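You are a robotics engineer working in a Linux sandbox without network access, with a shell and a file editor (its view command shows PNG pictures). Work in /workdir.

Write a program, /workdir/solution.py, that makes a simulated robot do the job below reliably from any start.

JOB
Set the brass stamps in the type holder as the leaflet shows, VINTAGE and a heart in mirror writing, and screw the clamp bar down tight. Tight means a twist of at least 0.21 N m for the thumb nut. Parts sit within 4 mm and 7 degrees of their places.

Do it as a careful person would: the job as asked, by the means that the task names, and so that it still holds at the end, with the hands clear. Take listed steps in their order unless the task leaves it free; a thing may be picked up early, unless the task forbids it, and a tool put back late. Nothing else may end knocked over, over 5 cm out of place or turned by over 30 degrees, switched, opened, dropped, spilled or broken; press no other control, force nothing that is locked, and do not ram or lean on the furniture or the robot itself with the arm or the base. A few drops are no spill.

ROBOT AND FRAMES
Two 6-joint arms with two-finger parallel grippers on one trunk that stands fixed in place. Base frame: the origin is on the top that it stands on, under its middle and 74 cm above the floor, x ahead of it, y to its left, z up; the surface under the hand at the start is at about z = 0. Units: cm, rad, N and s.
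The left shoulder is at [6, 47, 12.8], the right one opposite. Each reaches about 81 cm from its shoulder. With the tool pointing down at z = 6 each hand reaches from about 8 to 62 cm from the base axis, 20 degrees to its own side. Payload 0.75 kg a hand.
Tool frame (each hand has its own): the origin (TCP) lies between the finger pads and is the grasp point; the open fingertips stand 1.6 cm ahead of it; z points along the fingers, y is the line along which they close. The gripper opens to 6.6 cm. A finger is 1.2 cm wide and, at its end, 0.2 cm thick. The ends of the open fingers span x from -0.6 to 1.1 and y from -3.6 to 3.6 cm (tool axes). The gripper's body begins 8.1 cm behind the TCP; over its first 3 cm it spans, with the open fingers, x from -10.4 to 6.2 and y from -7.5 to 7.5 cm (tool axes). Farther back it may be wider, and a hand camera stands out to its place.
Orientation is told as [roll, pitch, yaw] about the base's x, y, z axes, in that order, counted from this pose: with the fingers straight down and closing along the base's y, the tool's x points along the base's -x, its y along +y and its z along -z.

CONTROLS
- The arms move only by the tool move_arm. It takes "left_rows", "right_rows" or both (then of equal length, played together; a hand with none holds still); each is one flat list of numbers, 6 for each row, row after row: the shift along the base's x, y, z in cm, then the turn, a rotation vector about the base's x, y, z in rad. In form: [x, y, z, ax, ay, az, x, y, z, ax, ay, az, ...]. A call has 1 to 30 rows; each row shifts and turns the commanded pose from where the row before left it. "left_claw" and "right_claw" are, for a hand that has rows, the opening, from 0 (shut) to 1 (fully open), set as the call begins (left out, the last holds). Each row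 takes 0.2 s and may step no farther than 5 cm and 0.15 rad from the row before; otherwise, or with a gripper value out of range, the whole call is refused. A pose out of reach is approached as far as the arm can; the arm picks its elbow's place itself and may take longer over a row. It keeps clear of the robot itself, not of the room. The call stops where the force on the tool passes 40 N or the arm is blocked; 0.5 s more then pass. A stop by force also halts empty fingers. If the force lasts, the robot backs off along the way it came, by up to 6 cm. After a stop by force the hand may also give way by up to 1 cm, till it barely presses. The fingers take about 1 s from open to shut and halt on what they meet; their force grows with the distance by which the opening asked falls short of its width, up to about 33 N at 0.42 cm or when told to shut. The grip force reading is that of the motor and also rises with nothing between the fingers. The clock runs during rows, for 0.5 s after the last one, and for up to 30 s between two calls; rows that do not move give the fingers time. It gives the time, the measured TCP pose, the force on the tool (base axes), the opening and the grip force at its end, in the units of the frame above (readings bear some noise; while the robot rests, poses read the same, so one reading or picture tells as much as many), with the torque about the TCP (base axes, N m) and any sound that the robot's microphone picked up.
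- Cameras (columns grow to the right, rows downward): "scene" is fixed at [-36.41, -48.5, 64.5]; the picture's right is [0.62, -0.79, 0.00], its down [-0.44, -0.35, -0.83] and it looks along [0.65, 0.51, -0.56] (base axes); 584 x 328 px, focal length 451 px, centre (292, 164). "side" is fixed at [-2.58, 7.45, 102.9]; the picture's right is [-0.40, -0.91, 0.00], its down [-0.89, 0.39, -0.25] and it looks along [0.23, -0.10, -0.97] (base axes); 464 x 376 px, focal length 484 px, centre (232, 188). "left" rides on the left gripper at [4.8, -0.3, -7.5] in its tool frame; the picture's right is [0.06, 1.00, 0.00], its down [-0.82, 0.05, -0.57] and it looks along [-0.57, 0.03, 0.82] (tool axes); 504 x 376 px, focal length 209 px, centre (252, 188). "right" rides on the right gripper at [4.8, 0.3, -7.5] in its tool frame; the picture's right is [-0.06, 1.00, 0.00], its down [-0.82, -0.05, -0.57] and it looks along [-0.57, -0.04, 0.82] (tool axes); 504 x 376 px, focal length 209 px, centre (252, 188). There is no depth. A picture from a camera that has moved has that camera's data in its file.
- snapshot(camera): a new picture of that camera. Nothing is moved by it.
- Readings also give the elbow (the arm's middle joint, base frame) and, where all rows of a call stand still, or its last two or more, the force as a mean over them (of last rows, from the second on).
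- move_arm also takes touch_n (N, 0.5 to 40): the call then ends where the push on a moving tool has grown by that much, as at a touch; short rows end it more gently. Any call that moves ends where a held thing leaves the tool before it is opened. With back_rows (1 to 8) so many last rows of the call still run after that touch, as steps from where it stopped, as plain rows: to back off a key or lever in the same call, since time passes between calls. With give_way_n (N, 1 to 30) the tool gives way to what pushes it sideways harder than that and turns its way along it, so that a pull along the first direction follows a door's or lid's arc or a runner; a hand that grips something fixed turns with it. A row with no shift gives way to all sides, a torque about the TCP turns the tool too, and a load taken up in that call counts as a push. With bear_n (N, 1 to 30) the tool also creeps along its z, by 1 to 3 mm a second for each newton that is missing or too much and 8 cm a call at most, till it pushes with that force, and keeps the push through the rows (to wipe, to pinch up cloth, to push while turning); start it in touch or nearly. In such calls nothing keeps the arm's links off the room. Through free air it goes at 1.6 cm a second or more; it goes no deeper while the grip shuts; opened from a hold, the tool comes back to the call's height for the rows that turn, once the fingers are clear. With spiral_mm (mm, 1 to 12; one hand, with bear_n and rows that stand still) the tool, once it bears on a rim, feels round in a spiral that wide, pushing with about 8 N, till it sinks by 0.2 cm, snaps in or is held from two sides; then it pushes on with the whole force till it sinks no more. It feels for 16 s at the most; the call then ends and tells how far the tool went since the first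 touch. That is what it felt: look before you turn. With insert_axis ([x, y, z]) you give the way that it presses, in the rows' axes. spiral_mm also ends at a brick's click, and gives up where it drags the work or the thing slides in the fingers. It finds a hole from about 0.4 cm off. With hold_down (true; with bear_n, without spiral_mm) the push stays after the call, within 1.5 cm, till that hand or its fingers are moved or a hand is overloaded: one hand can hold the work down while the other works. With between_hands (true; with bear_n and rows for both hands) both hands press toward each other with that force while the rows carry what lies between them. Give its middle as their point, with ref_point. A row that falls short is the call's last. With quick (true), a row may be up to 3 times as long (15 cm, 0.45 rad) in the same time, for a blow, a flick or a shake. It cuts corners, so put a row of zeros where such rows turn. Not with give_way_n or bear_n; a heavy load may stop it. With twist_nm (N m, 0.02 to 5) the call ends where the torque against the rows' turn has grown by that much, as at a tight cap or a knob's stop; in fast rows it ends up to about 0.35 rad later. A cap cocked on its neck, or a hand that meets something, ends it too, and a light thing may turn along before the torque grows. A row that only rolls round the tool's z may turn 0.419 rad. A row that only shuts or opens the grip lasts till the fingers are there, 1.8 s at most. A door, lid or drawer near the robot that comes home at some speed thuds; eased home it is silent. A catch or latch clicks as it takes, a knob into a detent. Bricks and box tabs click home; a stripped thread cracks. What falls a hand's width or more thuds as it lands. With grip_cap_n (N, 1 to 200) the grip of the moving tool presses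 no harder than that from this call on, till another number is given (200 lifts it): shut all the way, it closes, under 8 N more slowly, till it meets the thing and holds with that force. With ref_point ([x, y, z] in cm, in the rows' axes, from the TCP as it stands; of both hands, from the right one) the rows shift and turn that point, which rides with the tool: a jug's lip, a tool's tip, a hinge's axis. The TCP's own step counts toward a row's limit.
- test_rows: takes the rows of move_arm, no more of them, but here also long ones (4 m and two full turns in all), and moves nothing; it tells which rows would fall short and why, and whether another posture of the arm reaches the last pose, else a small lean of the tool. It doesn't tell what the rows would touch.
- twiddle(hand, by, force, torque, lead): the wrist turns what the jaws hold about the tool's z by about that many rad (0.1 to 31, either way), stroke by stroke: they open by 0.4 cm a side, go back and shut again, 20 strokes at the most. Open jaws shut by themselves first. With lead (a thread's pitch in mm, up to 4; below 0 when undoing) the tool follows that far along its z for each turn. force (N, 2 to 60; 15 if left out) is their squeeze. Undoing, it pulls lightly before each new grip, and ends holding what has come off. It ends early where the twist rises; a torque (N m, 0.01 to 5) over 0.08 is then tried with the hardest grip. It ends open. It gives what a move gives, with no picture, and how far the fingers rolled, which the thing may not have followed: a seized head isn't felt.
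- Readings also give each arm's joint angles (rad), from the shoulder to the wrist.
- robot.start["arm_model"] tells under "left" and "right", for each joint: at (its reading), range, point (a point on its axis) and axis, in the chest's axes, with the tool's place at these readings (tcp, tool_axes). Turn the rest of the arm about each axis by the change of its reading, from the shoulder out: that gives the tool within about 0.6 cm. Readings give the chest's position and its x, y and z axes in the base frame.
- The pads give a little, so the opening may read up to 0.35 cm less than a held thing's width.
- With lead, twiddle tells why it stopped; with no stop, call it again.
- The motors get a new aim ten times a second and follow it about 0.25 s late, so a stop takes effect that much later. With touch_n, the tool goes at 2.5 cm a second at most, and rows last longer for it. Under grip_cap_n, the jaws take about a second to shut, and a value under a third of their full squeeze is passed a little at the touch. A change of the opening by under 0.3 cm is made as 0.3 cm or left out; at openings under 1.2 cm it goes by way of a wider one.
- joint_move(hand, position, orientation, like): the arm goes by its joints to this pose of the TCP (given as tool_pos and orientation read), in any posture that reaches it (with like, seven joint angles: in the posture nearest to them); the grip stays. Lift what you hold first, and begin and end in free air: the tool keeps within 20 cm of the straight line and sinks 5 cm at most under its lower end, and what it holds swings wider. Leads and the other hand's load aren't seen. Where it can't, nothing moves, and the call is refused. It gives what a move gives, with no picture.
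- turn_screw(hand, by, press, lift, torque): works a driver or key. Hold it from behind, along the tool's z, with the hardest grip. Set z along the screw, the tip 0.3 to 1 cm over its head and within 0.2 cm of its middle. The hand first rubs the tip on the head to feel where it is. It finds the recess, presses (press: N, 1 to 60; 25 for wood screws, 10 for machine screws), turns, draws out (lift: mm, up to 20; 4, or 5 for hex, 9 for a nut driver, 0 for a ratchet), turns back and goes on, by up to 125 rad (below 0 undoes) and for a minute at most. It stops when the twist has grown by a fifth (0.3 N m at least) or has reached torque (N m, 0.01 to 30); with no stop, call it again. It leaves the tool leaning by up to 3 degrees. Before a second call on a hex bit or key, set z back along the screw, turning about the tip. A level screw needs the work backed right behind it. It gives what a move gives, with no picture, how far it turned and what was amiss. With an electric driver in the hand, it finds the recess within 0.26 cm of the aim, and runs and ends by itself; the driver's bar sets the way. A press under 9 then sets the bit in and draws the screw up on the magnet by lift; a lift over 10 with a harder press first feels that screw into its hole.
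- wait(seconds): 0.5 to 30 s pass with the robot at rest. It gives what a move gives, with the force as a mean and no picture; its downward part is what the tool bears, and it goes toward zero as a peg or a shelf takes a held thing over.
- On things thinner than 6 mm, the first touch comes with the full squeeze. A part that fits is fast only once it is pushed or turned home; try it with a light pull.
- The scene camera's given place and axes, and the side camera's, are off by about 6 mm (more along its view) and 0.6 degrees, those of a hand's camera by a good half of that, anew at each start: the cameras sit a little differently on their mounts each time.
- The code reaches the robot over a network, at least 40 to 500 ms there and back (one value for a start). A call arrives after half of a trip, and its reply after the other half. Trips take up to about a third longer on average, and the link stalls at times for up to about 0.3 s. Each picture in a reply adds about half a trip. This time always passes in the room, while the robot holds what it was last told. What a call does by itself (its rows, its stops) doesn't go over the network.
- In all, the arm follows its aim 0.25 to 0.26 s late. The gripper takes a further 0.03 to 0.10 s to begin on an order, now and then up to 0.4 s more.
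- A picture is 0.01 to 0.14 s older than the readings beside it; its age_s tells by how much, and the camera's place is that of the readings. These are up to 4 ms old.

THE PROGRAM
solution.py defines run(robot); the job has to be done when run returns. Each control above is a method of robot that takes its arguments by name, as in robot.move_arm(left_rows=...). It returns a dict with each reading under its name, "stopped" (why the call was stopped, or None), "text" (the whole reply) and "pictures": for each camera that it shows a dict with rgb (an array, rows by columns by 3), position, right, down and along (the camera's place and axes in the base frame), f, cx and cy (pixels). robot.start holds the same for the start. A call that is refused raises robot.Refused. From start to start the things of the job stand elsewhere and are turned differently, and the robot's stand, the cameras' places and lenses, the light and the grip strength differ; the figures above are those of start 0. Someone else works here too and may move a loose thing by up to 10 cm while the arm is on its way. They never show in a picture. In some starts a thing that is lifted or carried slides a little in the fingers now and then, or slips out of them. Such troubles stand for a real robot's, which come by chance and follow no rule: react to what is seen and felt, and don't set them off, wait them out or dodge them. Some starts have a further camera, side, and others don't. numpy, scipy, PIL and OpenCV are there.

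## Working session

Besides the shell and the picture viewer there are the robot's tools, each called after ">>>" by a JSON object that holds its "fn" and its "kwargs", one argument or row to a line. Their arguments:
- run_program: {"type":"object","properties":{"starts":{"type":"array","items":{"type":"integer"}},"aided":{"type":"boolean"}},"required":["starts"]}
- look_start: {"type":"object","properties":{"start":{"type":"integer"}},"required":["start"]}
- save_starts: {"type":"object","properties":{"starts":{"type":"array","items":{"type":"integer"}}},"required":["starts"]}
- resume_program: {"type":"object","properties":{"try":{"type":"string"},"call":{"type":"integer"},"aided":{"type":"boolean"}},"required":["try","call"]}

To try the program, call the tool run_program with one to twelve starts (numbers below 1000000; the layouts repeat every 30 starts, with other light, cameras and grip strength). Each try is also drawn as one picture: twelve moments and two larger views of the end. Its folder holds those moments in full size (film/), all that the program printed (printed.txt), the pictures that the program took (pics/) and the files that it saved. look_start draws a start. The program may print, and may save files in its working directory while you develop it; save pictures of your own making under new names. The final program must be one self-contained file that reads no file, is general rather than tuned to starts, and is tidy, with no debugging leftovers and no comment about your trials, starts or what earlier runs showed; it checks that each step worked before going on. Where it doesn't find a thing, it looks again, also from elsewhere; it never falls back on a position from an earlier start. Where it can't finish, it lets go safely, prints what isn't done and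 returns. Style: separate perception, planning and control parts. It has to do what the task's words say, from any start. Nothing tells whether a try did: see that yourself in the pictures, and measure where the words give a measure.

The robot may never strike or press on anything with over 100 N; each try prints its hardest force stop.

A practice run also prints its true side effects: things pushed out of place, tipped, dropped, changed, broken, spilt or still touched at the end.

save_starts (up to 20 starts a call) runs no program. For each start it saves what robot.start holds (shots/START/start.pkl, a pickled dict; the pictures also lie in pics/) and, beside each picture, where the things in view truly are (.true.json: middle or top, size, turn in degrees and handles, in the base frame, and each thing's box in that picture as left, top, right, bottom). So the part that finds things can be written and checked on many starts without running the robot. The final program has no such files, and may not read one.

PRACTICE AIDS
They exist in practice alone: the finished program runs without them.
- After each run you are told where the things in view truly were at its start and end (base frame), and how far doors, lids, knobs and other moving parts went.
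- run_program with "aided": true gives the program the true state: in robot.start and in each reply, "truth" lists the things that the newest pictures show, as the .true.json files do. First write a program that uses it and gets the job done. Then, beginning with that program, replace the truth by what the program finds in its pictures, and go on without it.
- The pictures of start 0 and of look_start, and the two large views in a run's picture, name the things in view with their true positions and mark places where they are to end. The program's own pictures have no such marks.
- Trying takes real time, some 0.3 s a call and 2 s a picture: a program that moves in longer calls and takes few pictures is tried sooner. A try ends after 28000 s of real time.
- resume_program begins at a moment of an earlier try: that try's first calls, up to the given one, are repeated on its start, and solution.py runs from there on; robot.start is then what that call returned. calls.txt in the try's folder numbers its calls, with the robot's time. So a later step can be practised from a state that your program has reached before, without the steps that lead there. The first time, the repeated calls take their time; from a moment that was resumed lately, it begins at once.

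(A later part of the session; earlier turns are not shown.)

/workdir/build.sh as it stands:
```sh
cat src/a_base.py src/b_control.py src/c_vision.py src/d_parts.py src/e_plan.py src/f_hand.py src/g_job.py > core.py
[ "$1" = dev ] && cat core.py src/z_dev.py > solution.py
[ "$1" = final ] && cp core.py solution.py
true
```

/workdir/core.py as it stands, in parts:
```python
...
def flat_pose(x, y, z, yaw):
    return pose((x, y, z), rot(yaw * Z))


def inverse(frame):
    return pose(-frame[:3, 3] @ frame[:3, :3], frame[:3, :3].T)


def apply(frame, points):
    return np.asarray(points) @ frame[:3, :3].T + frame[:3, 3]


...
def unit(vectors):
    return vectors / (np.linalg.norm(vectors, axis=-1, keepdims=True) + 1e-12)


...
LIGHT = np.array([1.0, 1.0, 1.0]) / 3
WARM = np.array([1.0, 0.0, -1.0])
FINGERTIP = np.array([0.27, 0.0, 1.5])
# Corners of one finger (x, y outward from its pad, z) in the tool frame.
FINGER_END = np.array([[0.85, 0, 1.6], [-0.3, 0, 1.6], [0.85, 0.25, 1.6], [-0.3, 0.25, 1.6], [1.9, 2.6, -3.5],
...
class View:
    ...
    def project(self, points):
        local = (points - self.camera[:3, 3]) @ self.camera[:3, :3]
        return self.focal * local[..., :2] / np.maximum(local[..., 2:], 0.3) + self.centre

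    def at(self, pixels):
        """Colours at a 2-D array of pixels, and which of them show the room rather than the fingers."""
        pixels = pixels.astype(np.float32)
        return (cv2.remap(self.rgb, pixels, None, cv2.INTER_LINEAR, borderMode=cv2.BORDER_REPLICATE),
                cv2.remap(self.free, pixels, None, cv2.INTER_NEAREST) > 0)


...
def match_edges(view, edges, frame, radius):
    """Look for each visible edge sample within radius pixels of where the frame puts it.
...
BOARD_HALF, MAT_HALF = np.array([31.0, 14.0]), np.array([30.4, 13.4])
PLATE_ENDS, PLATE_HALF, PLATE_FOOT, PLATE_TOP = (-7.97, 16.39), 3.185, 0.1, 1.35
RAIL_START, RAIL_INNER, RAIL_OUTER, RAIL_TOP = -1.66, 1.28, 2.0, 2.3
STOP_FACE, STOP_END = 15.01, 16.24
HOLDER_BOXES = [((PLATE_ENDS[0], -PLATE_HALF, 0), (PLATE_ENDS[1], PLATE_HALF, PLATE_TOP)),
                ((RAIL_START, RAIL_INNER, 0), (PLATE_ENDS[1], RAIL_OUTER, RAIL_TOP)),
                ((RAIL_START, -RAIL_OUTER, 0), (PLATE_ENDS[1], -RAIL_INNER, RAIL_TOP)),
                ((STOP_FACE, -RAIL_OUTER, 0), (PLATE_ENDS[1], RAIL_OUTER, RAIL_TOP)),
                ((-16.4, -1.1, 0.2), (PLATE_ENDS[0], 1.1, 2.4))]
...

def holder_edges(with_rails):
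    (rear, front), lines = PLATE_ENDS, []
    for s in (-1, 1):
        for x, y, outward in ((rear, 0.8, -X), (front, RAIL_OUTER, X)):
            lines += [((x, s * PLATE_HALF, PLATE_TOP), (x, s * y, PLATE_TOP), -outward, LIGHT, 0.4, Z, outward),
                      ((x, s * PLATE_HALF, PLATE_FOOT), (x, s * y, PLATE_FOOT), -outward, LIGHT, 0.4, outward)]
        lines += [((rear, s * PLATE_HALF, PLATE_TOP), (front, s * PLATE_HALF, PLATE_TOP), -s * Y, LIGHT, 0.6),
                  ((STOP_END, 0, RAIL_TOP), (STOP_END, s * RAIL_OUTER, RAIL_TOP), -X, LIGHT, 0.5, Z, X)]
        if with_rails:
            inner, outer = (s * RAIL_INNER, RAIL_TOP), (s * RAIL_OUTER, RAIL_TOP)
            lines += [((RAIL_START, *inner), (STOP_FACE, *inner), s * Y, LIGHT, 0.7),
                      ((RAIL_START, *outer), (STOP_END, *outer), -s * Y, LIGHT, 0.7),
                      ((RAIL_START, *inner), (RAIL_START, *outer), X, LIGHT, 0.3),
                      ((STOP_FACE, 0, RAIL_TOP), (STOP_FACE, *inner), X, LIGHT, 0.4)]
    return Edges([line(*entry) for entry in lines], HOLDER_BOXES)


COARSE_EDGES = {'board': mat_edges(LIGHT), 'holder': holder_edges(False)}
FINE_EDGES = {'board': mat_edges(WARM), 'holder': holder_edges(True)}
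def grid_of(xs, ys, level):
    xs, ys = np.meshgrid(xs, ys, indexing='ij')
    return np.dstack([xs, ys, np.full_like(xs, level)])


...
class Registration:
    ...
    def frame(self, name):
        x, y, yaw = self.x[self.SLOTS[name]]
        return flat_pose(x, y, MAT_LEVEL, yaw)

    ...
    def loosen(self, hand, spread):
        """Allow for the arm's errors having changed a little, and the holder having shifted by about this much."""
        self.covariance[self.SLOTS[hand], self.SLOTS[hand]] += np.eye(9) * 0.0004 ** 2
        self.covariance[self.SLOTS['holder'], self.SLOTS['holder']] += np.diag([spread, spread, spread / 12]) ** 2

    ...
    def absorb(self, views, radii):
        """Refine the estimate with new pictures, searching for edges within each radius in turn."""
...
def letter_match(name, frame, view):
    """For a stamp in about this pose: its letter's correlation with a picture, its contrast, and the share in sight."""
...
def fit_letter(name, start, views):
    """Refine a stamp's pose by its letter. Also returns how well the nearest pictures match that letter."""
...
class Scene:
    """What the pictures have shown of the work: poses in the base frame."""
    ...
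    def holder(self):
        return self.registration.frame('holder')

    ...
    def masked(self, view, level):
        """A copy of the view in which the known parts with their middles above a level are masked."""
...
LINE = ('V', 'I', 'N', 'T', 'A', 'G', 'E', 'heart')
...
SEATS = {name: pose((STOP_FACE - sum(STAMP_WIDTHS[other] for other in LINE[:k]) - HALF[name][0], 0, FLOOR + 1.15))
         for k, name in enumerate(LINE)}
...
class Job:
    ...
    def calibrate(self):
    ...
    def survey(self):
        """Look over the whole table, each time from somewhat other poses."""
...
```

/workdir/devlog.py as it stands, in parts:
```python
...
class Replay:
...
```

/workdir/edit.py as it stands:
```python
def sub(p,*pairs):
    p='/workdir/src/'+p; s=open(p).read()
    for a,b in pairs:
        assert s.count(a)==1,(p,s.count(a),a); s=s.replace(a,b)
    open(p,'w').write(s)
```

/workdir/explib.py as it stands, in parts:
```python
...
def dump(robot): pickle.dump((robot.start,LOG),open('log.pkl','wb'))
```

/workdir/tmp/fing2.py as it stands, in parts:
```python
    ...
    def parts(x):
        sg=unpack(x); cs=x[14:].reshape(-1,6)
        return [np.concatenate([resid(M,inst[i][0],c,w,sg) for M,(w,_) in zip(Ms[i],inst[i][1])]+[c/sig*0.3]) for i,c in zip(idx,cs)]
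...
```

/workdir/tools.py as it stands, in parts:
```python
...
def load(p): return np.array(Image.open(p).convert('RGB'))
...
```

View /workdir/tmp/ov.png

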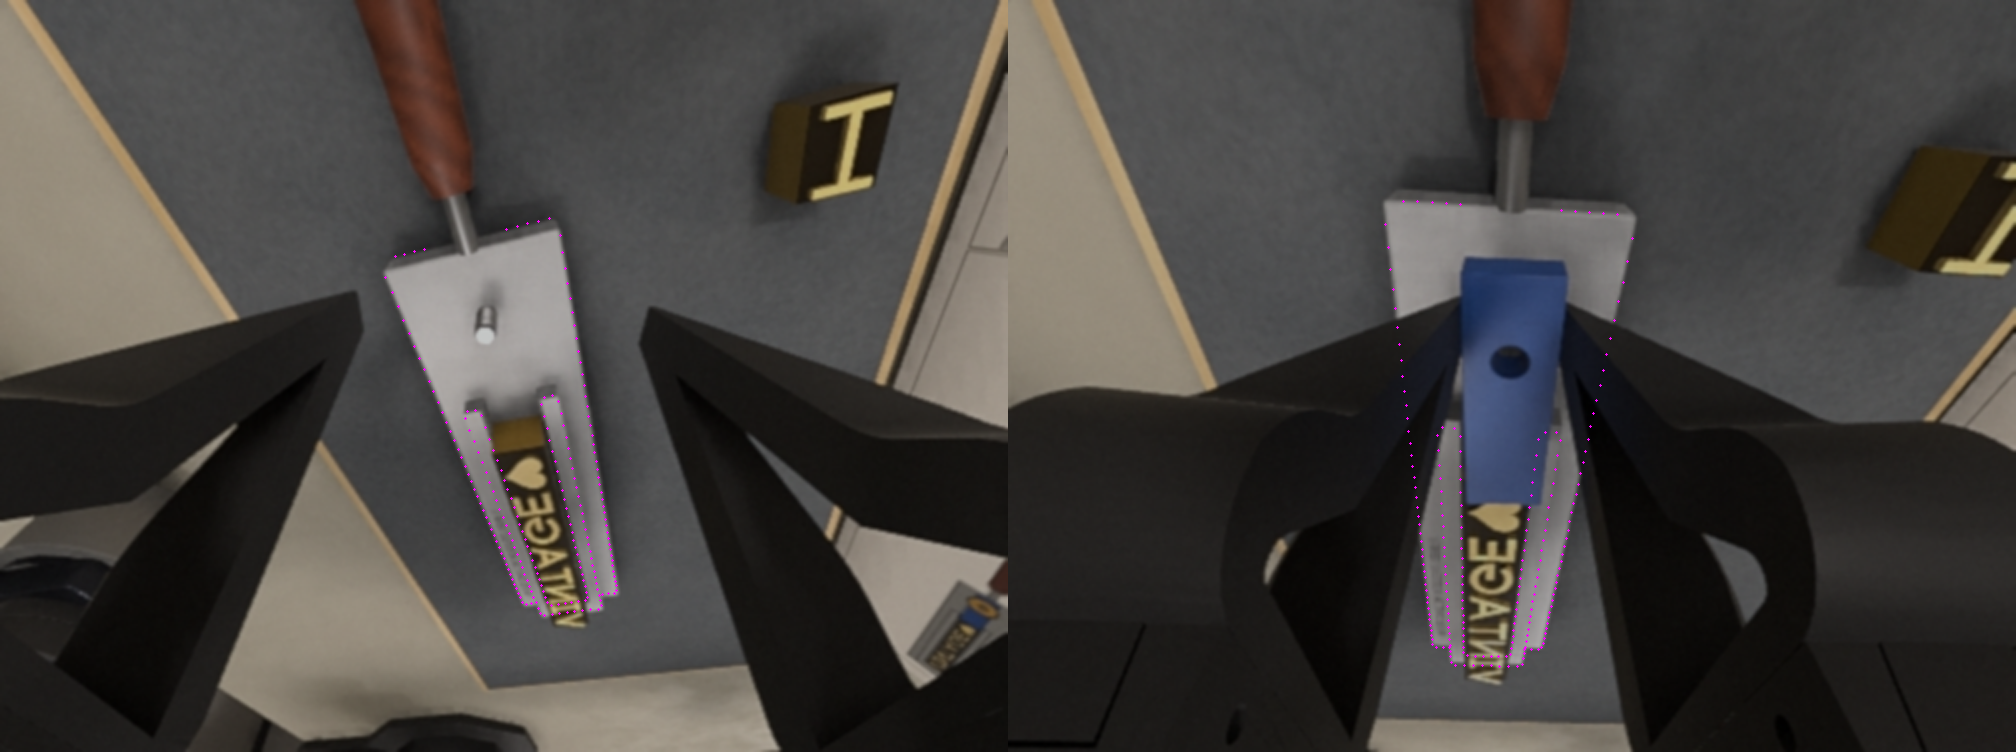

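```bash
cd /workdir && cat > tmp/h9.py <<'EOF'
"""profiles across the plate's end edges, using narrow tracking without the end edges"""
import sys,pickle,copy,glob; sys.path.insert(0,'/workdir')
import numpy as np, cv2
import core; sys.modules['old']=core
from core import *
tiles=[]
for f in sorted(glob.glob('/tmp/tracks_039*.pkl')):
  row=[]
  for i,sc,v in pickle.load(open(f,'rb')):
    eye=apply(inverse(sc.holder),v.camera[:3,3])
    for x,s in ((PLATE_ENDS[0],-1),(PLATE_ENDS[1],1)):
        if (eye[0]-x)*s>1.0:
            pl=grid_of(x+s*np.arange(-1.2,1.2,0.025),np.arange(-3.8,3.8,0.025),PLATE_TOP)
            c,fr=v.at(v.project(apply(sc.holder,pl)))
            c=np.clip(c,0,255).astype(np.uint8).copy()
            cv2.putText(c,'%s %d %s'%(f[-7:-4],i,'rear' if s<0 else 'front'),(2,90),0,0.4,(255,255,0),1)
            row.append(c)
  row=(row+[np.zeros((96,304,3),np.uint8)]*6)[:6]
  tiles.append(np.hstack(row))
cv2.imwrite('tmp/ov.png',np.vstack(tiles)[...,::-1])
EOF
./py tmp/h9.py
```

```text
(no output)
```

View /workdir/tmp/ov.png

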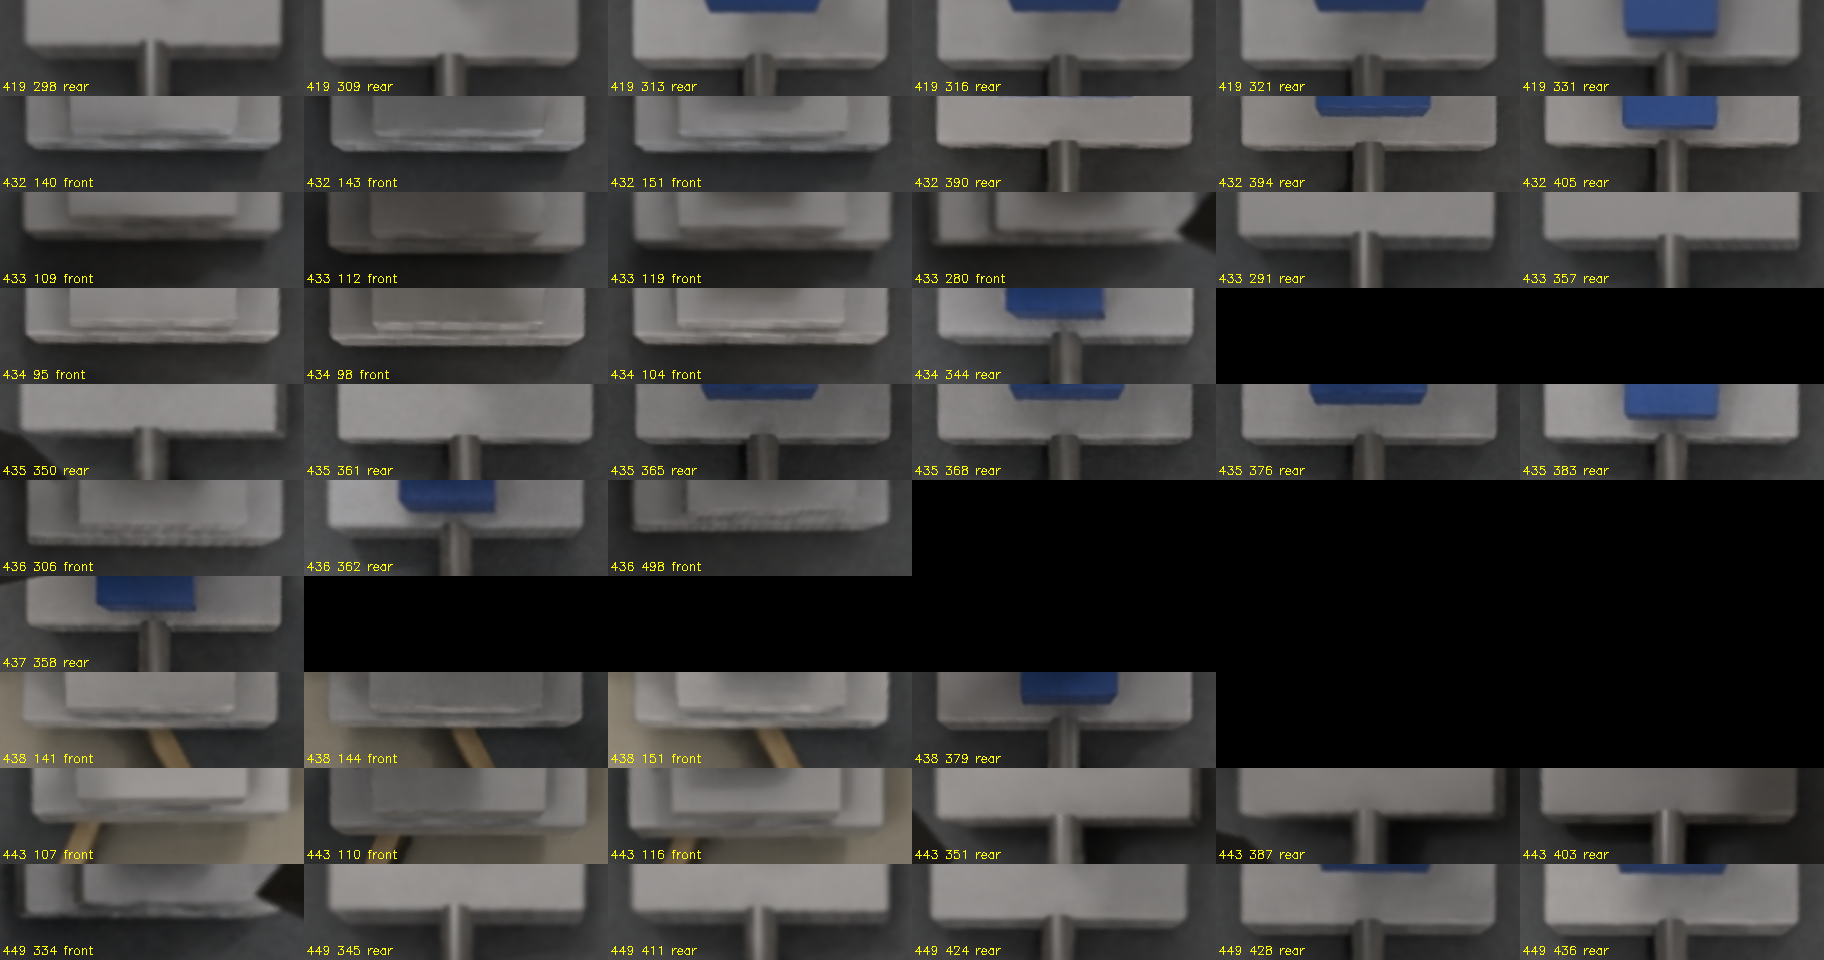

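```bash
cd /workdir && cat > tmp/h10.py <<'EOF'
"""fit the handle's front rim"""
import sys,pickle,copy,glob; sys.path.insert(0,'/workdir')
import numpy as np, cv2
np.set_printoptions(precision=2,suppress=True,linewidth=200,sign=' ',floatmode='fixed')
import core; sys.modules['old']=core
from core import *
for E in (COARSE_EDGES['holder'],FINE_EDGES['holder']):
    k=E.points[:,2]>0.5
    for a in 'points along high channel facing hidden'.split(): setattr(E,a,getattr(E,a)[k])
V=[];tiles=[]
for f in sorted(glob.glob('/tmp/tracks_039*.pkl')):
  for i,sc,v in pickle.load(open(f,'rb')):
    reg=copy.deepcopy(sc.registration); b=sc.masked(v,0.0); reg.loosen(v.hand,0.5); reg.absorb([b],(10,10,7,4.9,4.9,3,2,2))
    H=reg.frame('holder'); eye=apply(inverse(H),b.camera[:3,3])
    E=FINE_EDGES['holder']; p,s,o,n=match_edges(b,E,H,2); al=np.abs(unit(s[:,:2])@H[:2,0])>0.8
    P=apply(H,np.array([[[-10.2,-.9,1.3],[-10.2,.9,1.3]]]))
    if (np.abs(o[al])<1).sum()>=4 and b.at(b.project(P))[1].all() and eye[0]<2:
        b.camera=inverse(H)@b.camera; V.append((f[-7:-4],i,b)); 
V.sort(key=lambda e:e[2].camera[0,3]); print(len(V))
pickle.dump(V,open('/tmp/handle_views.pkl','wb'))
for s,i,b in V[::max(1,len(V)//24)][:24]:
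    pl=grid_of(np.arange(-12,-7.5,0.02),np.arange(-2.3,2.3,0.02),1.3); c=np.clip(b.at(b.project(pl))[0]*1.4,0,255).astype(np.uint8).copy()
    cv2.putText(c,'%s %d %.1f %.1f %.1f'%(s,i,*b.camera[:3,3]),(2,12),0,0.42,(255,255,0),1); c[::50,:12]=255; tiles.append(c)
cv2.imwrite('tmp/ov.png',np.vstack([np.hstack(tiles[k:k+8]) for k in (0,8,16)])[...,::-1])
EOF
./py tmp/h10.py
```

```text
84
```

View /workdir/tmp/ov.png

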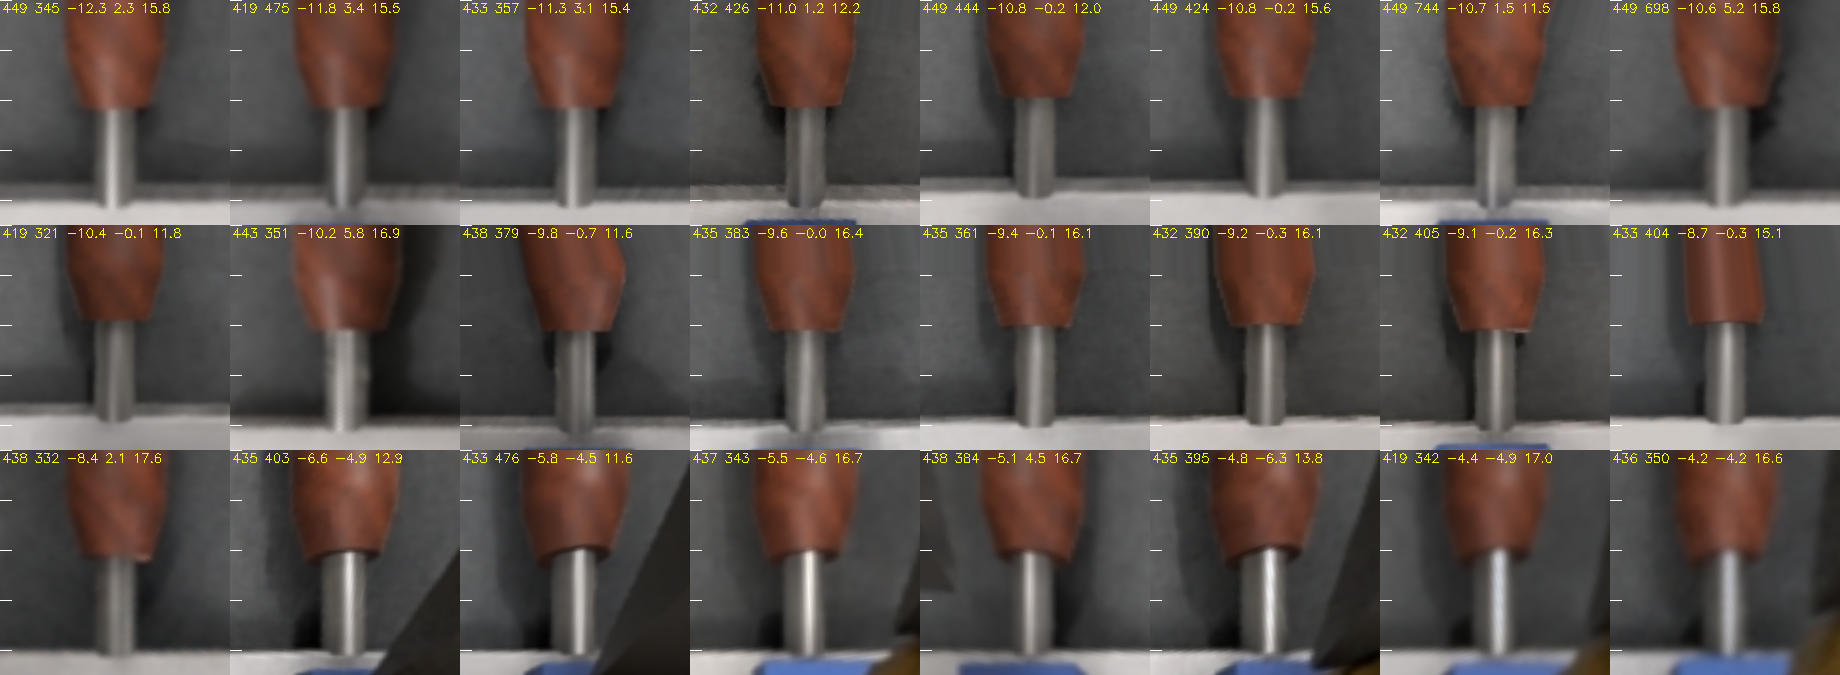

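```bash
cd /workdir && grep -n "PLATE_FOOT\|HOLDER_BOXES" src/[a-g]*.py && cat > tmp/ed_v4.py <<'EOF'
import sys; sys.path.insert(0,'/workdir')
from edit import sub
sub('c_vision.py',
("""WARM = np.array([1.0, 0.0, -1.0])
""","""WARM = np.array([1.0, 0.0, -1.0])
RED = np.array([1.0, -1.0, 0.0])
"""),
("""PLATE_ENDS, PLATE_HALF, PLATE_FOOT, PLATE_TOP = (-7.97, 16.39), 3.185, 0.1, 1.35
""","""PLATE_ENDS, PLATE_HALF, PLATE_TOP = (-7.97, 16.39), 3.185, 1.35
"""),
("""STOP_FACE, STOP_END = 15.01, 16.24
""","""HANDLE_FRONT, STOP_FACE, STOP_END = -9.9, 15.01, 16.24
"""),
("""def holder_edges(with_rails):
    (rear, front), lines = PLATE_ENDS, []
    for s in (-1, 1):
        for x, y, outward in ((rear, 0.8, -X), (front, RAIL_OUTER, X)):
            lines += [((x, s * PLATE_HALF, PLATE_TOP), (x, s * y, PLATE_TOP), -outward, LIGHT, 0.4, Z, outward),
                      ((x, s * PLATE_HALF, PLATE_FOOT), (x, s * y, PLATE_FOOT), -outward, LIGHT, 0.4, outward)]
        lines += [((rear, s * PLATE_HALF, PLATE_TOP), (front, s * PLATE_HALF, PLATE_TOP), -s * Y, LIGHT, 0.6),
                  ((STOP_END, 0, RAIL_TOP), (STOP_END, s * RAIL_OUTER, RAIL_TOP), -X, LIGHT, 0.5, Z, X)]
""",'''def holder_edges(with_rails):
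    """An end of the plate counts only while its face is hidden: a face's upper and lower edge look alike."""
    (rear, front), lines = PLATE_ENDS, []
    for s in (-1, 1):
        for x, y, outward in ((rear, 0.8, -X), (front, RAIL_OUTER, X)):
            lines += [((x, s * PLATE_HALF, PLATE_TOP), (x, s * y, PLATE_TOP), -outward, LIGHT, 0.4, Z, outward)]
        lines += [((rear, s * PLATE_HALF, PLATE_TOP), (front, s * PLATE_HALF, PLATE_TOP), -s * Y, LIGHT, 0.6),
                  ((STOP_END, 0, RAIL_TOP), (STOP_END, s * RAIL_OUTER, RAIL_TOP), -X, LIGHT, 0.5, Z, X),
                  ((HANDLE_FRONT, 0, 1.7), (HANDLE_FRONT, s * 0.65, 1.7), -X, RED, 0.13, Z, X),
                  ((HANDLE_FRONT, 0, 1.25), (HANDLE_FRONT, s * 0.65, 1.25), -X, RED, 0.13, X, X - 0.5 * Z)]
'''),
("for entry in lines], HOLDER_BOXES)","for entry in lines], HOLDER_BOXES[:-1])"))
EOF
cp core.py tmp/core_v3.py; ./py tmp/ed_v4.py && sh build.sh dev && cat > tmp/h11.py <<'EOF'
"""along error of track, judged by the nearest seated letter"""
import sys,pickle,copy,glob; sys.path.insert(0,'/workdir'); sys.path.insert(0,'/workdir/tmp')
import numpy as np, cv2
np.set_printoptions(precision=2,suppress=True,linewidth=200,sign=' ',floatmode='fixed')
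import core,core_v3; sys.modules['old']=core
from core import *
NEW=(COARSE_EDGES['holder'],FINE_EDGES['holder']); OLD=(core_v3.COARSE_EDGES['holder'],core_v3.FINE_EDGES['holder'])
R=[]
for f in sorted(glob.glob('/tmp/tracks_039*.pkl')):
  for i,sc,v in pickle.load(open(f,'rb')):
    eye=apply(inverse(sc.holder),v.camera[:3,3]); rel=inverse(sc.holder)@v.tool
    names=[n for n in LINE if n in sc.parts and np.linalg.norm((inverse(sc.holder)@sc.parts[n]-SEATS[n])[:3,3])<.6]
    names.sort(key=lambda n:abs(SEATS[n][0,3]-rel[0,3]))
    ok=[n for n in names[:3] if letter_match(n,fit_letter(n,sc.parts[n],[v])[0],v)[2]>.9 and fit_letter(n,sc.parts[n],[v])[1]>.85]
    if not ok: continue
    n=ok[0]; row=[]
    for model,spread,radii in ((OLD,0.08,(8,5,3,2,2)),(OLD,0.25,(10,10,7,5,3,2,2)),(NEW,0.25,(10,10,7,5,3,2,2))):
        COARSE_EDGES['holder'],FINE_EDGES['holder']=model
        F=fit_letter(n,sc.parts[n],[v])[0]; e0=(inverse(sc.holder)@F-SEATS[n])[0,3]
        for bias in (-.3,0,.3):
            reg=copy.deepcopy(sc.registration); reg.x[21:23]+=sc.holder[:2,0]*(bias+e0)
            b=sc.masked(v,0.0); reg.loosen(v.hand,spread); reg.absorb([b],radii); w=copy.copy(v); w.camera=b.camera
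            row.append((inverse(reg.frame('holder'))@fit_letter(n,F,[w])[0]-SEATS[n])[0,3])
    R.append((f[-7:-4],i,n,rel[0,3],rel[2,3],eye[0],np.array(row)))
pickle.dump(R,open('/tmp/h11.pkl','wb'))
for lo,hi in ((-15,-8.3),(-8.3,-3),(-3,3),(3,10),(10,16.7),(16.7,25)):
    A=np.array([r[6] for r in R if lo<=r[5]<hi]); print(lo,hi,len(A),'\n mean',A.mean(0),'\n std ',A.std(0),'\n max ',np.abs(A).max(0))
for r in R:
    if r[5]<-8.3 or abs(r[6][7])>.15: print(*r[:3],'%.1f %.1f %.1f'%r[3:6],r[6])
EOF
./py tmp/h11.py
```

```text
src/c_vision.py:166:PLATE_ENDS, PLATE_HALF, PLATE_FOOT, PLATE_TOP = (-7.97, 16.39), 3.185, 0.1, 1.35
src/c_vision.py:169:HOLDER_BOXES = [((PLATE_ENDS[0], -PLATE_HALF, 0), (PLATE_ENDS[1], PLATE_HALF, PLATE_TOP)),
src/c_vision.py:187:                      ((x, s * PLATE_HALF, PLATE_FOOT), (x, s * y, PLATE_FOOT), -outward, LIGHT, 0.4, outward)]
src/c_vision.py:196:    return Edges([line(*entry) for entry in lines], HOLDER_BOXES)
src/d_parts.py:417:        return np.where(inside(self.holder, points, *HOLDER_BOXES[0]), MAT_LEVEL + FLOOR, MAT_LEVEL * on_board)
src/d_parts.py:431:            if inside(holder_before, frame[:3, 3], *HOLDER_BOXES[0]):
src/d_parts.py:476:        over = inside(before, view.tool[:3, 3], *HOLDER_BOXES[0])
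src/e_plan.py:95:    boxes += [box(scene.holder, *corners) for corners in HOLDER_BOXES]
-15 -8.3 58 
 mean [ 0.15 -0.01 -0.16  0.05 -0.04 -0.06  0.12  0.11  0.03] 
 std  [ 0.06  0.10  0.07  0.12  0.12  0.11  0.05  0.07  0.12] 
 max  [ 0.32  0.18  0.31  0.25  0.21  0.22  0.24  0.24  0.29]
-8.3 -3 54 
 mean [ 0.13  0.07 -0.27  0.10  0.06  0.03  0.11  0.06  0.03] 
 std  [ 0.06  0.03  0.07  0.06  0.10  0.11  0.06  0.10  0.11] 
 max  [ 0.34  0.15  0.45  0.34  0.45  0.45  0.34  0.45  0.45]
-3 3 73 
 mean [ 0.15  0.04 -0.20  0.07  0.05 -0.00  0.07  0.05 -0.00] 
 std  [ 0.06  0.04  0.10  0.05  0.05  0.09  0.05  0.05  0.09] 
 max  [ 0.33  0.10  0.36  0.17  0.14  0.39  0.17  0.14  0.39]
3 10 82 
 mean [ 0.12  0.02 -0.11  0.03  0.02 -0.04  0.03  0.02 -0.04] 
 std  [ 0.08  0.05  0.11  0.06  0.06  0.12  0.06  0.06  0.12] 
 max  [ 0.33  0.16  0.46  0.21  0.17  0.51  0.21  0.17  0.51]
10 16.7 77 
 mean [ 0.12 -0.00 -0.12  0.02 -0.01 -0.04  0.02 -0.01 -0.04] 
 std  [ 0.07  0.04  0.06  0.06  0.06  0.08  0.06  0.06  0.08] 
 max  [ 0.31  0.11  0.26  0.18  0.23  0.26  0.18  0.23  0.26]
16.7 25 15 
 mean [ 0.21 -0.02 -0.14  0.05 -0.01 -0.09  0.13  0.06 -0.02] 
 std  [ 0.07  0.05  0.10  0.10  0.07  0.09  0.08  0.08  0.13] 
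 max  [ 0.33  0.14  0.31  0.25  0.18  0.28  0.23  0.17  0.28]
419 170 V 10.6 5.2 5.9 [ 0.18  0.16 -0.40  0.17  0.16 -0.46  0.17  0.16 -0.46]
419 298 heart -7.4 8.7 -12.0 [ 0.23 -0.11 -0.13 -0.11 -0.11 -0.12  0.21  0.21  0.20]
419 313 E -5.9 5.1 -10.6 [ 0.18 -0.08 -0.09  0.18 -0.09 -0.09  0.15  0.15 -0.10]
419 316 E -5.8 4.8 -10.5 [ 0.17 -0.08 -0.09 -0.09 -0.08 -0.09  0.15  0.15 -0.11]
419 321 E -5.8 4.8 -10.5 [ 0.17 -0.08 -0.09  0.17 -0.08 -0.08  0.14  0.15 -0.10]
419 331 heart -5.8 8.6 -10.5 [ 0.15 -0.06 -0.08 -0.05 -0.06 -0.06  0.12  0.12  0.12]
419 475 heart -7.4 8.6 -11.7 [ 0.17 -0.16 -0.19 -0.17 -0.17 -0.18  0.14  0.14  0.13]
419 541 heart -6.9 8.4 -11.0 [ 0.10 -0.18 -0.20 -0.18 -0.20 -0.20  0.07  0.07  0.06]
432 394 E -4.1 4.8 -9.1 [ 0.19  0.06 -0.22  0.19  0.19  0.06  0.19  0.18 -0.05]
432 405 heart -4.2 8.4 -9.0 [ 0.15  0.09 -0.19  0.14  0.13  0.10  0.14  0.14  0.01]
432 426 heart -5.6 4.8 -11.0 [ 0.25 -0.06 -0.07  0.25 -0.06 -0.06  0.24  0.24 -0.14]
433 153 V 10.7 5.3 5.8 [ 0.19  0.16 -0.30  0.18  0.16 -0.30  0.18  0.16 -0.30]
433 267 G 0.8 5.3 -4.0 [ 0.17  0.02 -0.26  0.16  0.15  0.00  0.16  0.15  0.00]
433 280 V 13.9 8.6 17.4 [ 0.33 -0.02 -0.10  0.01 -0.03 -0.05  0.23  0.17  0.07]
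433 291 heart -7.5 8.4 -11.8 [ 0.22 -0.12 -0.14 -0.12 -0.12 -0.13  0.20  0.20  0.20]
433 357 heart -7.1 8.5 -11.2 [ 0.12 -0.16 -0.20 -0.18 -0.18 -0.19  0.09  0.09  0.08]
433 393 heart -7.1 8.5 -10.9 [ 0.07 -0.16 -0.21 -0.19 -0.20 -0.21  0.05  0.04  0.03]
433 404 G -4.3 8.2 -8.8 [ 0.05  0.04 -0.23  0.04  0.04  0.03  0.04  0.03  0.03]
433 408 E -4.3 5.4 -9.3 [ 0.04  0.02 -0.14  0.03 -0.13 -0.14 -0.00 -0.12 -0.17]
433 416 E -4.2 5.0 -9.3 [ 0.05 -0.11 -0.12  0.05 -0.11 -0.11  0.00 -0.08 -0.17]
433 423 E -4.5 5.3 -9.5 [ 0.05  0.04 -0.13  0.05 -0.13 -0.13  0.01 -0.07 -0.14]
433 425 E -4.6 5.3 -10.2 [ 0.22  0.04 -0.20  0.05  0.04 -0.20  0.07 -0.02 -0.12]
433 435 heart -5.3 8.5 -11.0 [ 0.09 -0.16 -0.18 -0.17 -0.18 -0.18  0.06  0.05 -0.01]
434 144 V 10.5 5.8 5.3 [ 0.19  0.15 -0.40  0.17  0.16 -0.47  0.17  0.16 -0.47]
434 291 heart -6.1 9.3 -8.5 [ 0.16  0.14 -0.14  0.15  0.15  0.15  0.15  0.15  0.14]
434 307 E -3.1 5.1 -8.1 [ 0.15  0.15 -0.26  0.15  0.15 -0.12  0.15  0.15 -0.12]
434 449 V 13.5 8.6 16.4 [ 0.10 -0.06 -0.19 -0.00 -0.17 -0.18 -0.00 -0.17 -0.18]
434 459 heart -6.0 9.4 -8.6 [ 0.13  0.11 -0.16  0.12  0.12  0.11  0.12  0.12  0.11]
435 189 V 10.8 5.3 5.7 [ 0.18  0.16 -0.46  0.18  0.16 -0.51  0.18  0.16 -0.51]
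435 207 I 8.9 5.2 3.6 [ 0.23  0.10 -0.25  0.19  0.16 -0.29  0.19  0.16 -0.29]
435 330 G 0.6 5.0 -4.5 [ 0.17  0.14 -0.16  0.16  0.15  0.02  0.16  0.15  0.02]
435 350 heart -6.3 8.5 -9.8 [ 0.20  0.03 -0.25  0.06  0.03  0.02  0.19  0.18  0.18]
435 365 E -4.3 5.0 -9.5 [ 0.15 -0.01 -0.05  0.14 -0.01 -0.02  0.12  0.11 -0.06]
435 368 E -4.2 4.8 -9.5 [ 0.16 -0.00 -0.03  0.16 -0.00 -0.01  0.15  0.01 -0.05]
435 376 E -4.4 5.0 -9.6 [ 0.15 -0.02 -0.04 -0.02 -0.02 -0.02  0.12  0.12 -0.06]
435 383 heart -4.4 8.5 -9.7 [ 0.13 -0.01 -0.04  0.13 -0.01 -0.03  0.10  0.10  0.10]
435 524 heart -5.9 8.6 -8.8 [ 0.16  0.10 -0.26  0.12  0.11  0.10  0.14  0.14  0.13]
436 187 V 10.8 5.3 6.0 [ 0.21  0.13 -0.30  0.21  0.17 -0.30  0.21  0.17 -0.30]
436 306 V 14.4 8.7 18.9 [ 0.16 -0.03 -0.06 -0.02 -0.03 -0.04  0.18  0.16  0.11]
436 334 E -4.2 5.1 -8.8 [ 0.16  0.02 -0.23  0.15  0.15  0.03  0.14  0.14 -0.15]
436 340 heart -4.2 8.6 -8.7 [ 0.16  0.10 -0.22  0.14  0.11  0.11  0.13  0.13  0.13]
436 362 heart -5.5 4.8 -10.2 [ 0.23 -0.05 -0.06 -0.05 -0.05 -0.05  0.21  0.20 -0.22]
437 322 G -4.2 8.3 -8.6 [ 0.17  0.15 -0.18  0.16  0.16 -0.02  0.15  0.15  0.15]
437 326 E -4.4 5.0 -8.8 [ 0.16  0.05 -0.17  0.16  0.05  0.04  0.17  0.17 -0.03]
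437 334 heart -4.1 8.4 -8.4 [ 0.15  0.14 -0.19  0.15  0.14  0.14  0.14  0.14  0.14]
437 476 heart -6.2 8.7 -8.8 [ 0.17  0.12 -0.30  0.15  0.12  0.12  0.13  0.13  0.13]
438 323 V 13.6 8.7 16.5 [ 0.09 -0.02 -0.25 -0.03 -0.23 -0.24 -0.03 -0.23 -0.24]
438 332 heart -6.1 9.6 -8.4 [ 0.15  0.13 -0.28  0.14  0.13  0.13  0.14  0.14  0.13]
438 349 E -4.4 5.1 -8.6 [ 0.21  0.14 -0.26  0.15  0.15  0.02  0.16  0.15 -0.19]
438 357 heart -4.2 8.4 -8.5 [ 0.16  0.14 -0.24  0.16  0.15  0.13  0.15  0.14  0.14]
438 379 heart -5.5 4.9 -9.8 [ 0.20 -0.02 -0.05  0.20 -0.02 -0.03  0.19  0.18 -0.17]
443 351 heart -6.8 8.5 -10.3 [ 0.19 -0.02 -0.09 -0.02 -0.03 -0.03  0.16  0.16  0.16]
443 387 heart -6.5 8.4 -9.6 [ 0.16  0.01 -0.31  0.03  0.01  0.01  0.14  0.14  0.13]
443 408 E -5.7 5.3 -10.6 [ 0.11 -0.15 -0.18  0.10 -0.16 -0.17  0.07  0.07  0.06]
443 412 E -5.7 5.2 -10.7 [ 0.11  0.09 -0.16  0.11  0.09 -0.15  0.08  0.08  0.07]
443 415 E -5.7 5.2 -10.6 [ 0.10  0.09 -0.16  0.10 -0.14 -0.15  0.08  0.08  0.07]
443 426 heart -5.9 8.6 -10.8 [ 0.13 -0.10 -0.13 -0.11 -0.11 -0.12  0.10  0.10  0.09]
443 478 heart -5.7 4.8 -11.4 [ 0.17 -0.18 -0.20  0.17 -0.19 -0.19  0.16  0.16 -0.29]
449 214 V 10.7 5.5 5.4 [ 0.19  0.16 -0.29  0.19  0.17 -0.29  0.19  0.17 -0.29]
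449 345 heart -7.5 8.6 -12.3 [ 0.23 -0.13 -0.15 -0.14 -0.14 -0.15  0.20  0.19  0.19]
449 411 heart -7.2 8.6 -11.8 [ 0.15 -0.17 -0.20 -0.17 -0.18 -0.18  0.12  0.12  0.11]
449 428 E -5.9 5.1 -10.8 [ 0.06  0.05 -0.22  0.06 -0.21 -0.22  0.03  0.03  0.02]
449 436 E -5.9 4.8 -10.9 [ 0.32  0.08 -0.22  0.07 -0.21 -0.22  0.05  0.05  0.05]
449 444 E -5.9 4.8 -10.9 [ 0.09  0.08 -0.21  0.09 -0.20 -0.20  0.06  0.06  0.06]
449 450 E -5.9 4.8 -10.8 [ 0.11 -0.16 -0.18  0.11 -0.18 -0.18  0.09  0.09  0.09]
449 458 E -5.8 4.8 -10.9 [ 0.13 -0.00 -0.17  0.13 -0.17 -0.17  0.11  0.10  0.10]
449 462 E -5.9 4.8 -10.9 [ 0.11  0.10 -0.20  0.10 -0.20 -0.20  0.08  0.07  0.08]
449 531 heart 0.8 9.2 -4.1 [ 0.34  0.04 -0.43  0.34 -0.44 -0.44  0.34 -0.44 -0.44]
449 533 heart 0.7 6.7 -4.1 [ 0.30  0.00 -0.45  0.30 -0.45 -0.45  0.30 -0.45 -0.45]
449 571 heart -6.9 8.7 -11.1 [ 0.20 -0.08 -0.11 -0.08 -0.09 -0.09  0.17  0.17  0.17]
449 698 heart -6.7 8.6 -10.6 [ 0.15 -0.09 -0.12 -0.09 -0.11 -0.12  0.11  0.11  0.11]
449 712 E -4.2 5.0 -9.0 [ 0.06  0.05 -0.08  0.05  0.05 -0.08  0.06  0.05  0.05]
449 718 heart -4.1 8.6 -8.9 [ 0.09  0.04 -0.03  0.05  0.04  0.01  0.07  0.06  0.06]
449 859 heart -6.1 8.7 -9.5 [ 0.10 -0.02 -0.12  0.07 -0.02 -0.03  0.07  0.07  0.07]
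```

```bash
cd /workdir && ./py -c "
from core import *
print({n:SEATS[n][0,3].round(2) for n in SEATS})"; awk '$1>=525 && $1<=560' runs/039_start449/trace.txt | cut -c1-170; ./py tmp/h8.py /tmp/tracks_039_start449.pkl 531 533
```

```text
{'V': np.float64(14.01), 'I': np.float64(12.41), 'N': np.float64(10.91), 'T': np.float64(9.16), 'A': np.float64(7.21), 'G': np.float64(4.96), 'E': np.float64(3.01), 'heart': np.float64(0.96), 'bar': np.float64(-4.0), 'nut': np.float64(-5.5)}
 528       confirm nut True [-0.08  0.03 -0.05] 0.88
 528       confirm V True [-0.07 -0.27  0.  ] 0.91
 528       confirm I True [-0.03 -0.28 -0.01] 0.94
 528       confirm N True [-0.04 -0.27 -0.  ] 0.94
 528       confirm T True [-0.03 -0.3   0.01] 0.95
 528       confirm A True [-0.03 -0.31  0.  ] 0.96
 528       confirm G True [-0.02 -0.32  0.  ] 0.98
 528       confirm E True [-0.01 -0.31  0.  ] 0.97
 528       confirm bar True [-0.03 -0.   -0.  ] 0.75
 528 survey done: holder [25.62  5.03  1.12] yaw -90 tilt 0 sought [] unknown []
 529 PICK heart left [25.56  4.52  3.76] yaw -90 tilt 0 lean 0 open 4.0 cost 0.0 -> seat
 538    held [0.29 0.   1.5 ] want [0.27 0.   1.6 ] w 2.12 f 30.7
 540       in hand True fit [0.02 0.1  0.05] sup 0.92  
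 543       in hand True fit [0.03 0.01 0.04] sup 0.85  
 549    lined [ 0.01  0.01 -0.07]
 550    lower (-0.45, 0, 0.05) at [-0.52  0.04  0.11] True F [0.0, -1.4, 0.6]
 551    release [0.98 0.02 2.61] yaw -0 tilt 1 F [-1.0, 6.9, 0.8]
 554    check heart [ 1.03 -0.01  2.53] yaw -0 tilt 0 | true [1. 0.] z 2.58 yaw 0 tilt 0
531 [-4.09841688 -0.38381939 16.43118618]
533 [-4.09360778 -0.23297744 13.98867066]
```

View /workdir/tmp/ov.png

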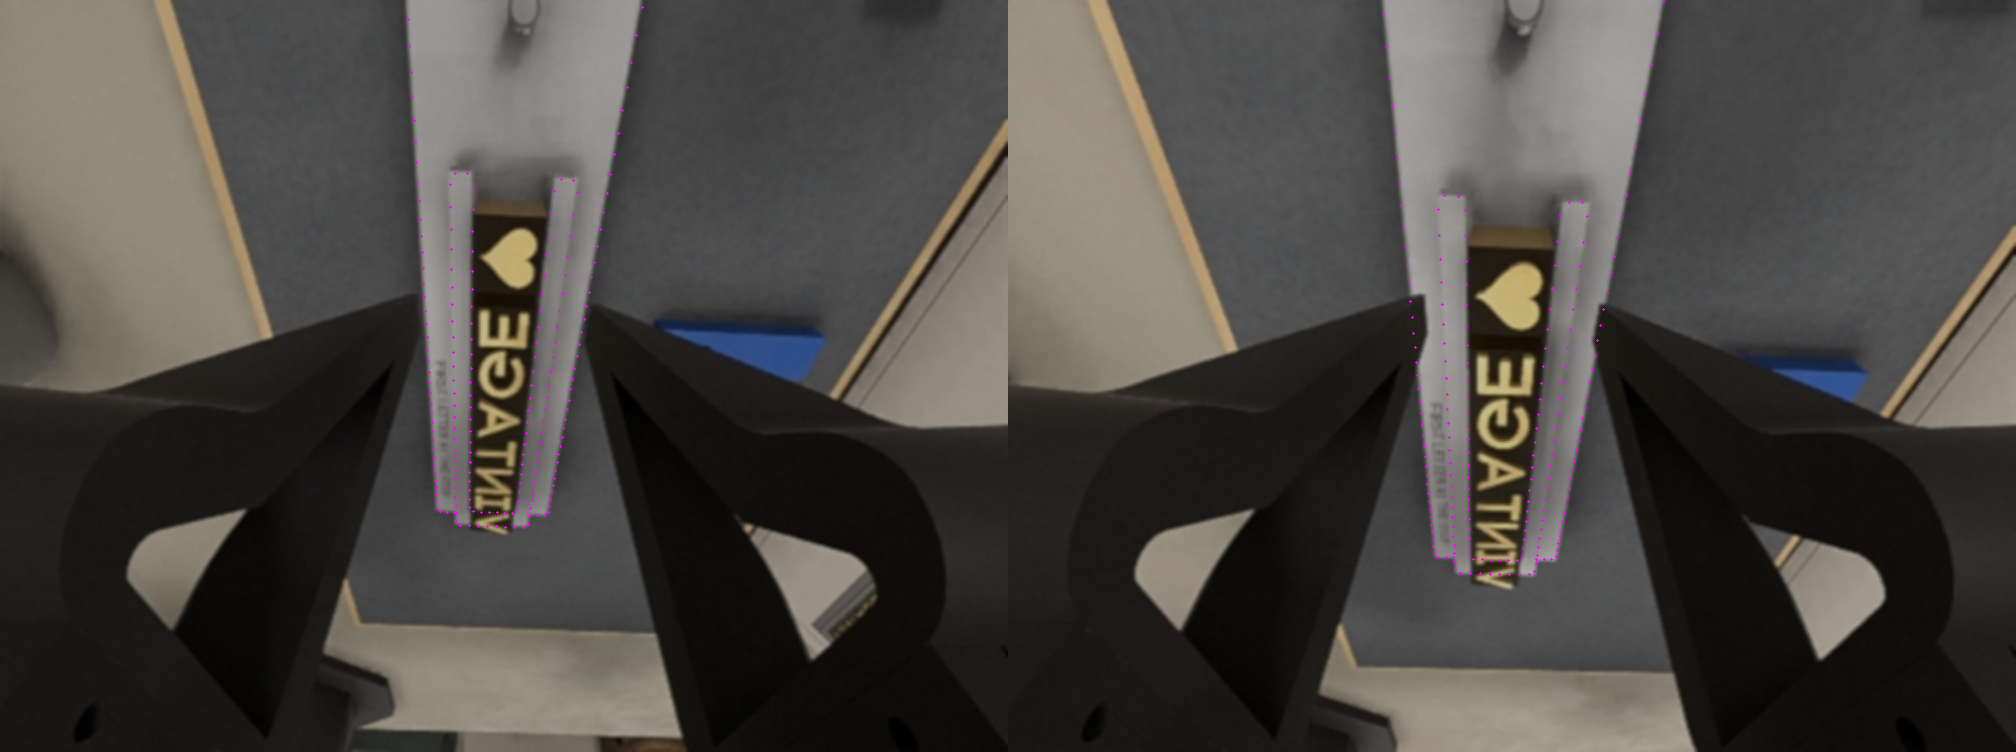

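```bash
cd /workdir && ./py - <<'EOF'
import sys; sys.path.insert(0,'/workdir')
from edit import sub
sub('c_vision.py',("-X, LIGHT, 0.5, Z, X),","-X, LIGHT, 0.5, Z, X + 0.2 * Z),"))
EOF
sh build.sh dev; awk 'length>120' core.py; ./py tmp/h11.py | head -24 &
cat > tmp/h12.py <<'EOF'
"""survey with the new model against the truth"""
import sys,glob; sys.path.insert(0,'/workdir'); sys.path.insert(0,'/workdir/tmp')
import devlog,numpy as np,core,core_v3,devtrace
for f in sorted(glob.glob('runs/039*')):
    s=f[-3:]
    for M in (core_v3,core):
        robot=devlog.Replay(f); job=M.Job(robot); V=[]
        ident=M.Scene.identify
        try:
            job.calibrate(); job.survey()
        except Exception as e: s+=' EXC %r'%e; continue
        T={}
        for e in [robot.start]+[l[2] for l in robot.log[:robot.i]]:
            for t in e.get('truth') or []: T[t['name']]=t
        tp=lambda t:M.flat_pose(*t['centre'],np.radians(t['yaw']))
        E=np.array([(M.inverse(job.scene.holder)@F-M.inverse(tp(T['type holder']))@tp(T[devtrace.TN[n]]))[:2,3] for n,F in job.scene.parts.items()])
        s+=' | %d holder %s'%(len(E),job.scene.registration.x[21:24])+' rel %s'%np.median(E,axis=0)
    print(s,flush=True)
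EOF
./py tmp/h12.py; wait
```

```text
419 | 9 holder [25.68  5.24  4.71] rel [0.01 0.08] | 9 holder [25.69  5.24  4.71] rel [0.01 0.08]
432 | 9 holder [21.9   9.06  4.63] rel [0.02 0.  ] | 9 holder [21.91  9.04  4.63] rel [0.02 0.  ]
-15 -8.3 58 
 mean [ 0.15 -0.01 -0.16  0.05 -0.04 -0.06  0.12  0.11  0.03] 
 std  [ 0.06  0.10  0.07  0.12  0.12  0.11  0.05  0.07  0.12] 
 max  [ 0.32  0.18  0.31  0.25  0.21  0.22  0.24  0.24  0.29]
-8.3 -3 54 
 mean [ 0.13  0.07 -0.27  0.10  0.06  0.03  0.11  0.06  0.03] 
 std  [ 0.06  0.03  0.07  0.06  0.10  0.11  0.06  0.10  0.11] 
 max  [ 0.34  0.15  0.45  0.34  0.45  0.45  0.34  0.45  0.45]
-3 3 73 
 mean [ 0.15  0.04 -0.20  0.07  0.05 -0.00  0.07  0.05 -0.00] 
 std  [ 0.06  0.04  0.10  0.05  0.05  0.09  0.05  0.05  0.09] 
 max  [ 0.33  0.10  0.36  0.17  0.14  0.39  0.17  0.14  0.39]
3 10 82 
 mean [ 0.12  0.02 -0.11  0.03  0.02 -0.04  0.03  0.02 -0.04] 
 std  [ 0.08  0.05  0.11  0.06  0.06  0.12  0.06  0.06  0.12] 
 max  [ 0.33  0.16  0.46  0.21  0.17  0.51  0.21  0.17  0.51]
10 16.7 77 
 mean [ 0.12 -0.00 -0.12  0.02 -0.01 -0.04  0.02  0.00 -0.02] 
 std  [ 0.07  0.04  0.06  0.06  0.06  0.08  0.05  0.05  0.05] 
 max  [ 0.31  0.11  0.26  0.18  0.23  0.26  0.18  0.15  0.16]
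16.7 25 15 
 mean [ 0.21 -0.02 -0.14  0.05 -0.01 -0.09  0.12  0.05  0.01] 
 std  [ 0.07  0.05  0.10  0.10  0.07  0.09  0.09  0.09  0.07] 
 max  [ 0.33  0.14  0.31  0.25  0.18  0.28  0.23  0.17  0.11]
433 | 9 holder [26.25  5.15  4.72] rel [-0.    0.01] | 9 holder [26.25  5.15  4.72] rel [0.01 0.01]
434 | 10 holder [20.99  0.29  4.7 ] rel [0.02 0.02] | 10 holder [20.99  0.3   4.7 ] rel [0.02 0.02]
435 | 9 holder [21.55  5.72  4.71] rel [-0.02  0.02] | 9 holder [21.55  5.72  4.71] rel [-0.02  0.02]
436 | 7 holder [31.03  0.67  4.72] rel [0.01 0.1 ] | 7 holder [31.04  0.69  4.72] rel [0.02 0.1 ]
437 | 10 holder [18.84  6.45  4.76] rel [0.04 0.01] | 10 holder [18.85  6.45  4.76] rel [0.04 0.01]
438 | 8 holder [24.56  1.27  4.21] rel [0.07 0.07] | 8 holder [24.57  1.27  4.21] rel [0.07 0.07]
443 | 9 holder [20.47 -3.27  1.98] rel [ 0.05 -0.11] | 9 holder [20.48 -3.27  1.98] rel [ 0.05 -0.1 ]
449 | 9 holder [25.61  5.21  4.71] rel [0.01 0.07] | 9 holder [25.62  5.21  4.71] rel [0.01 0.06]
```

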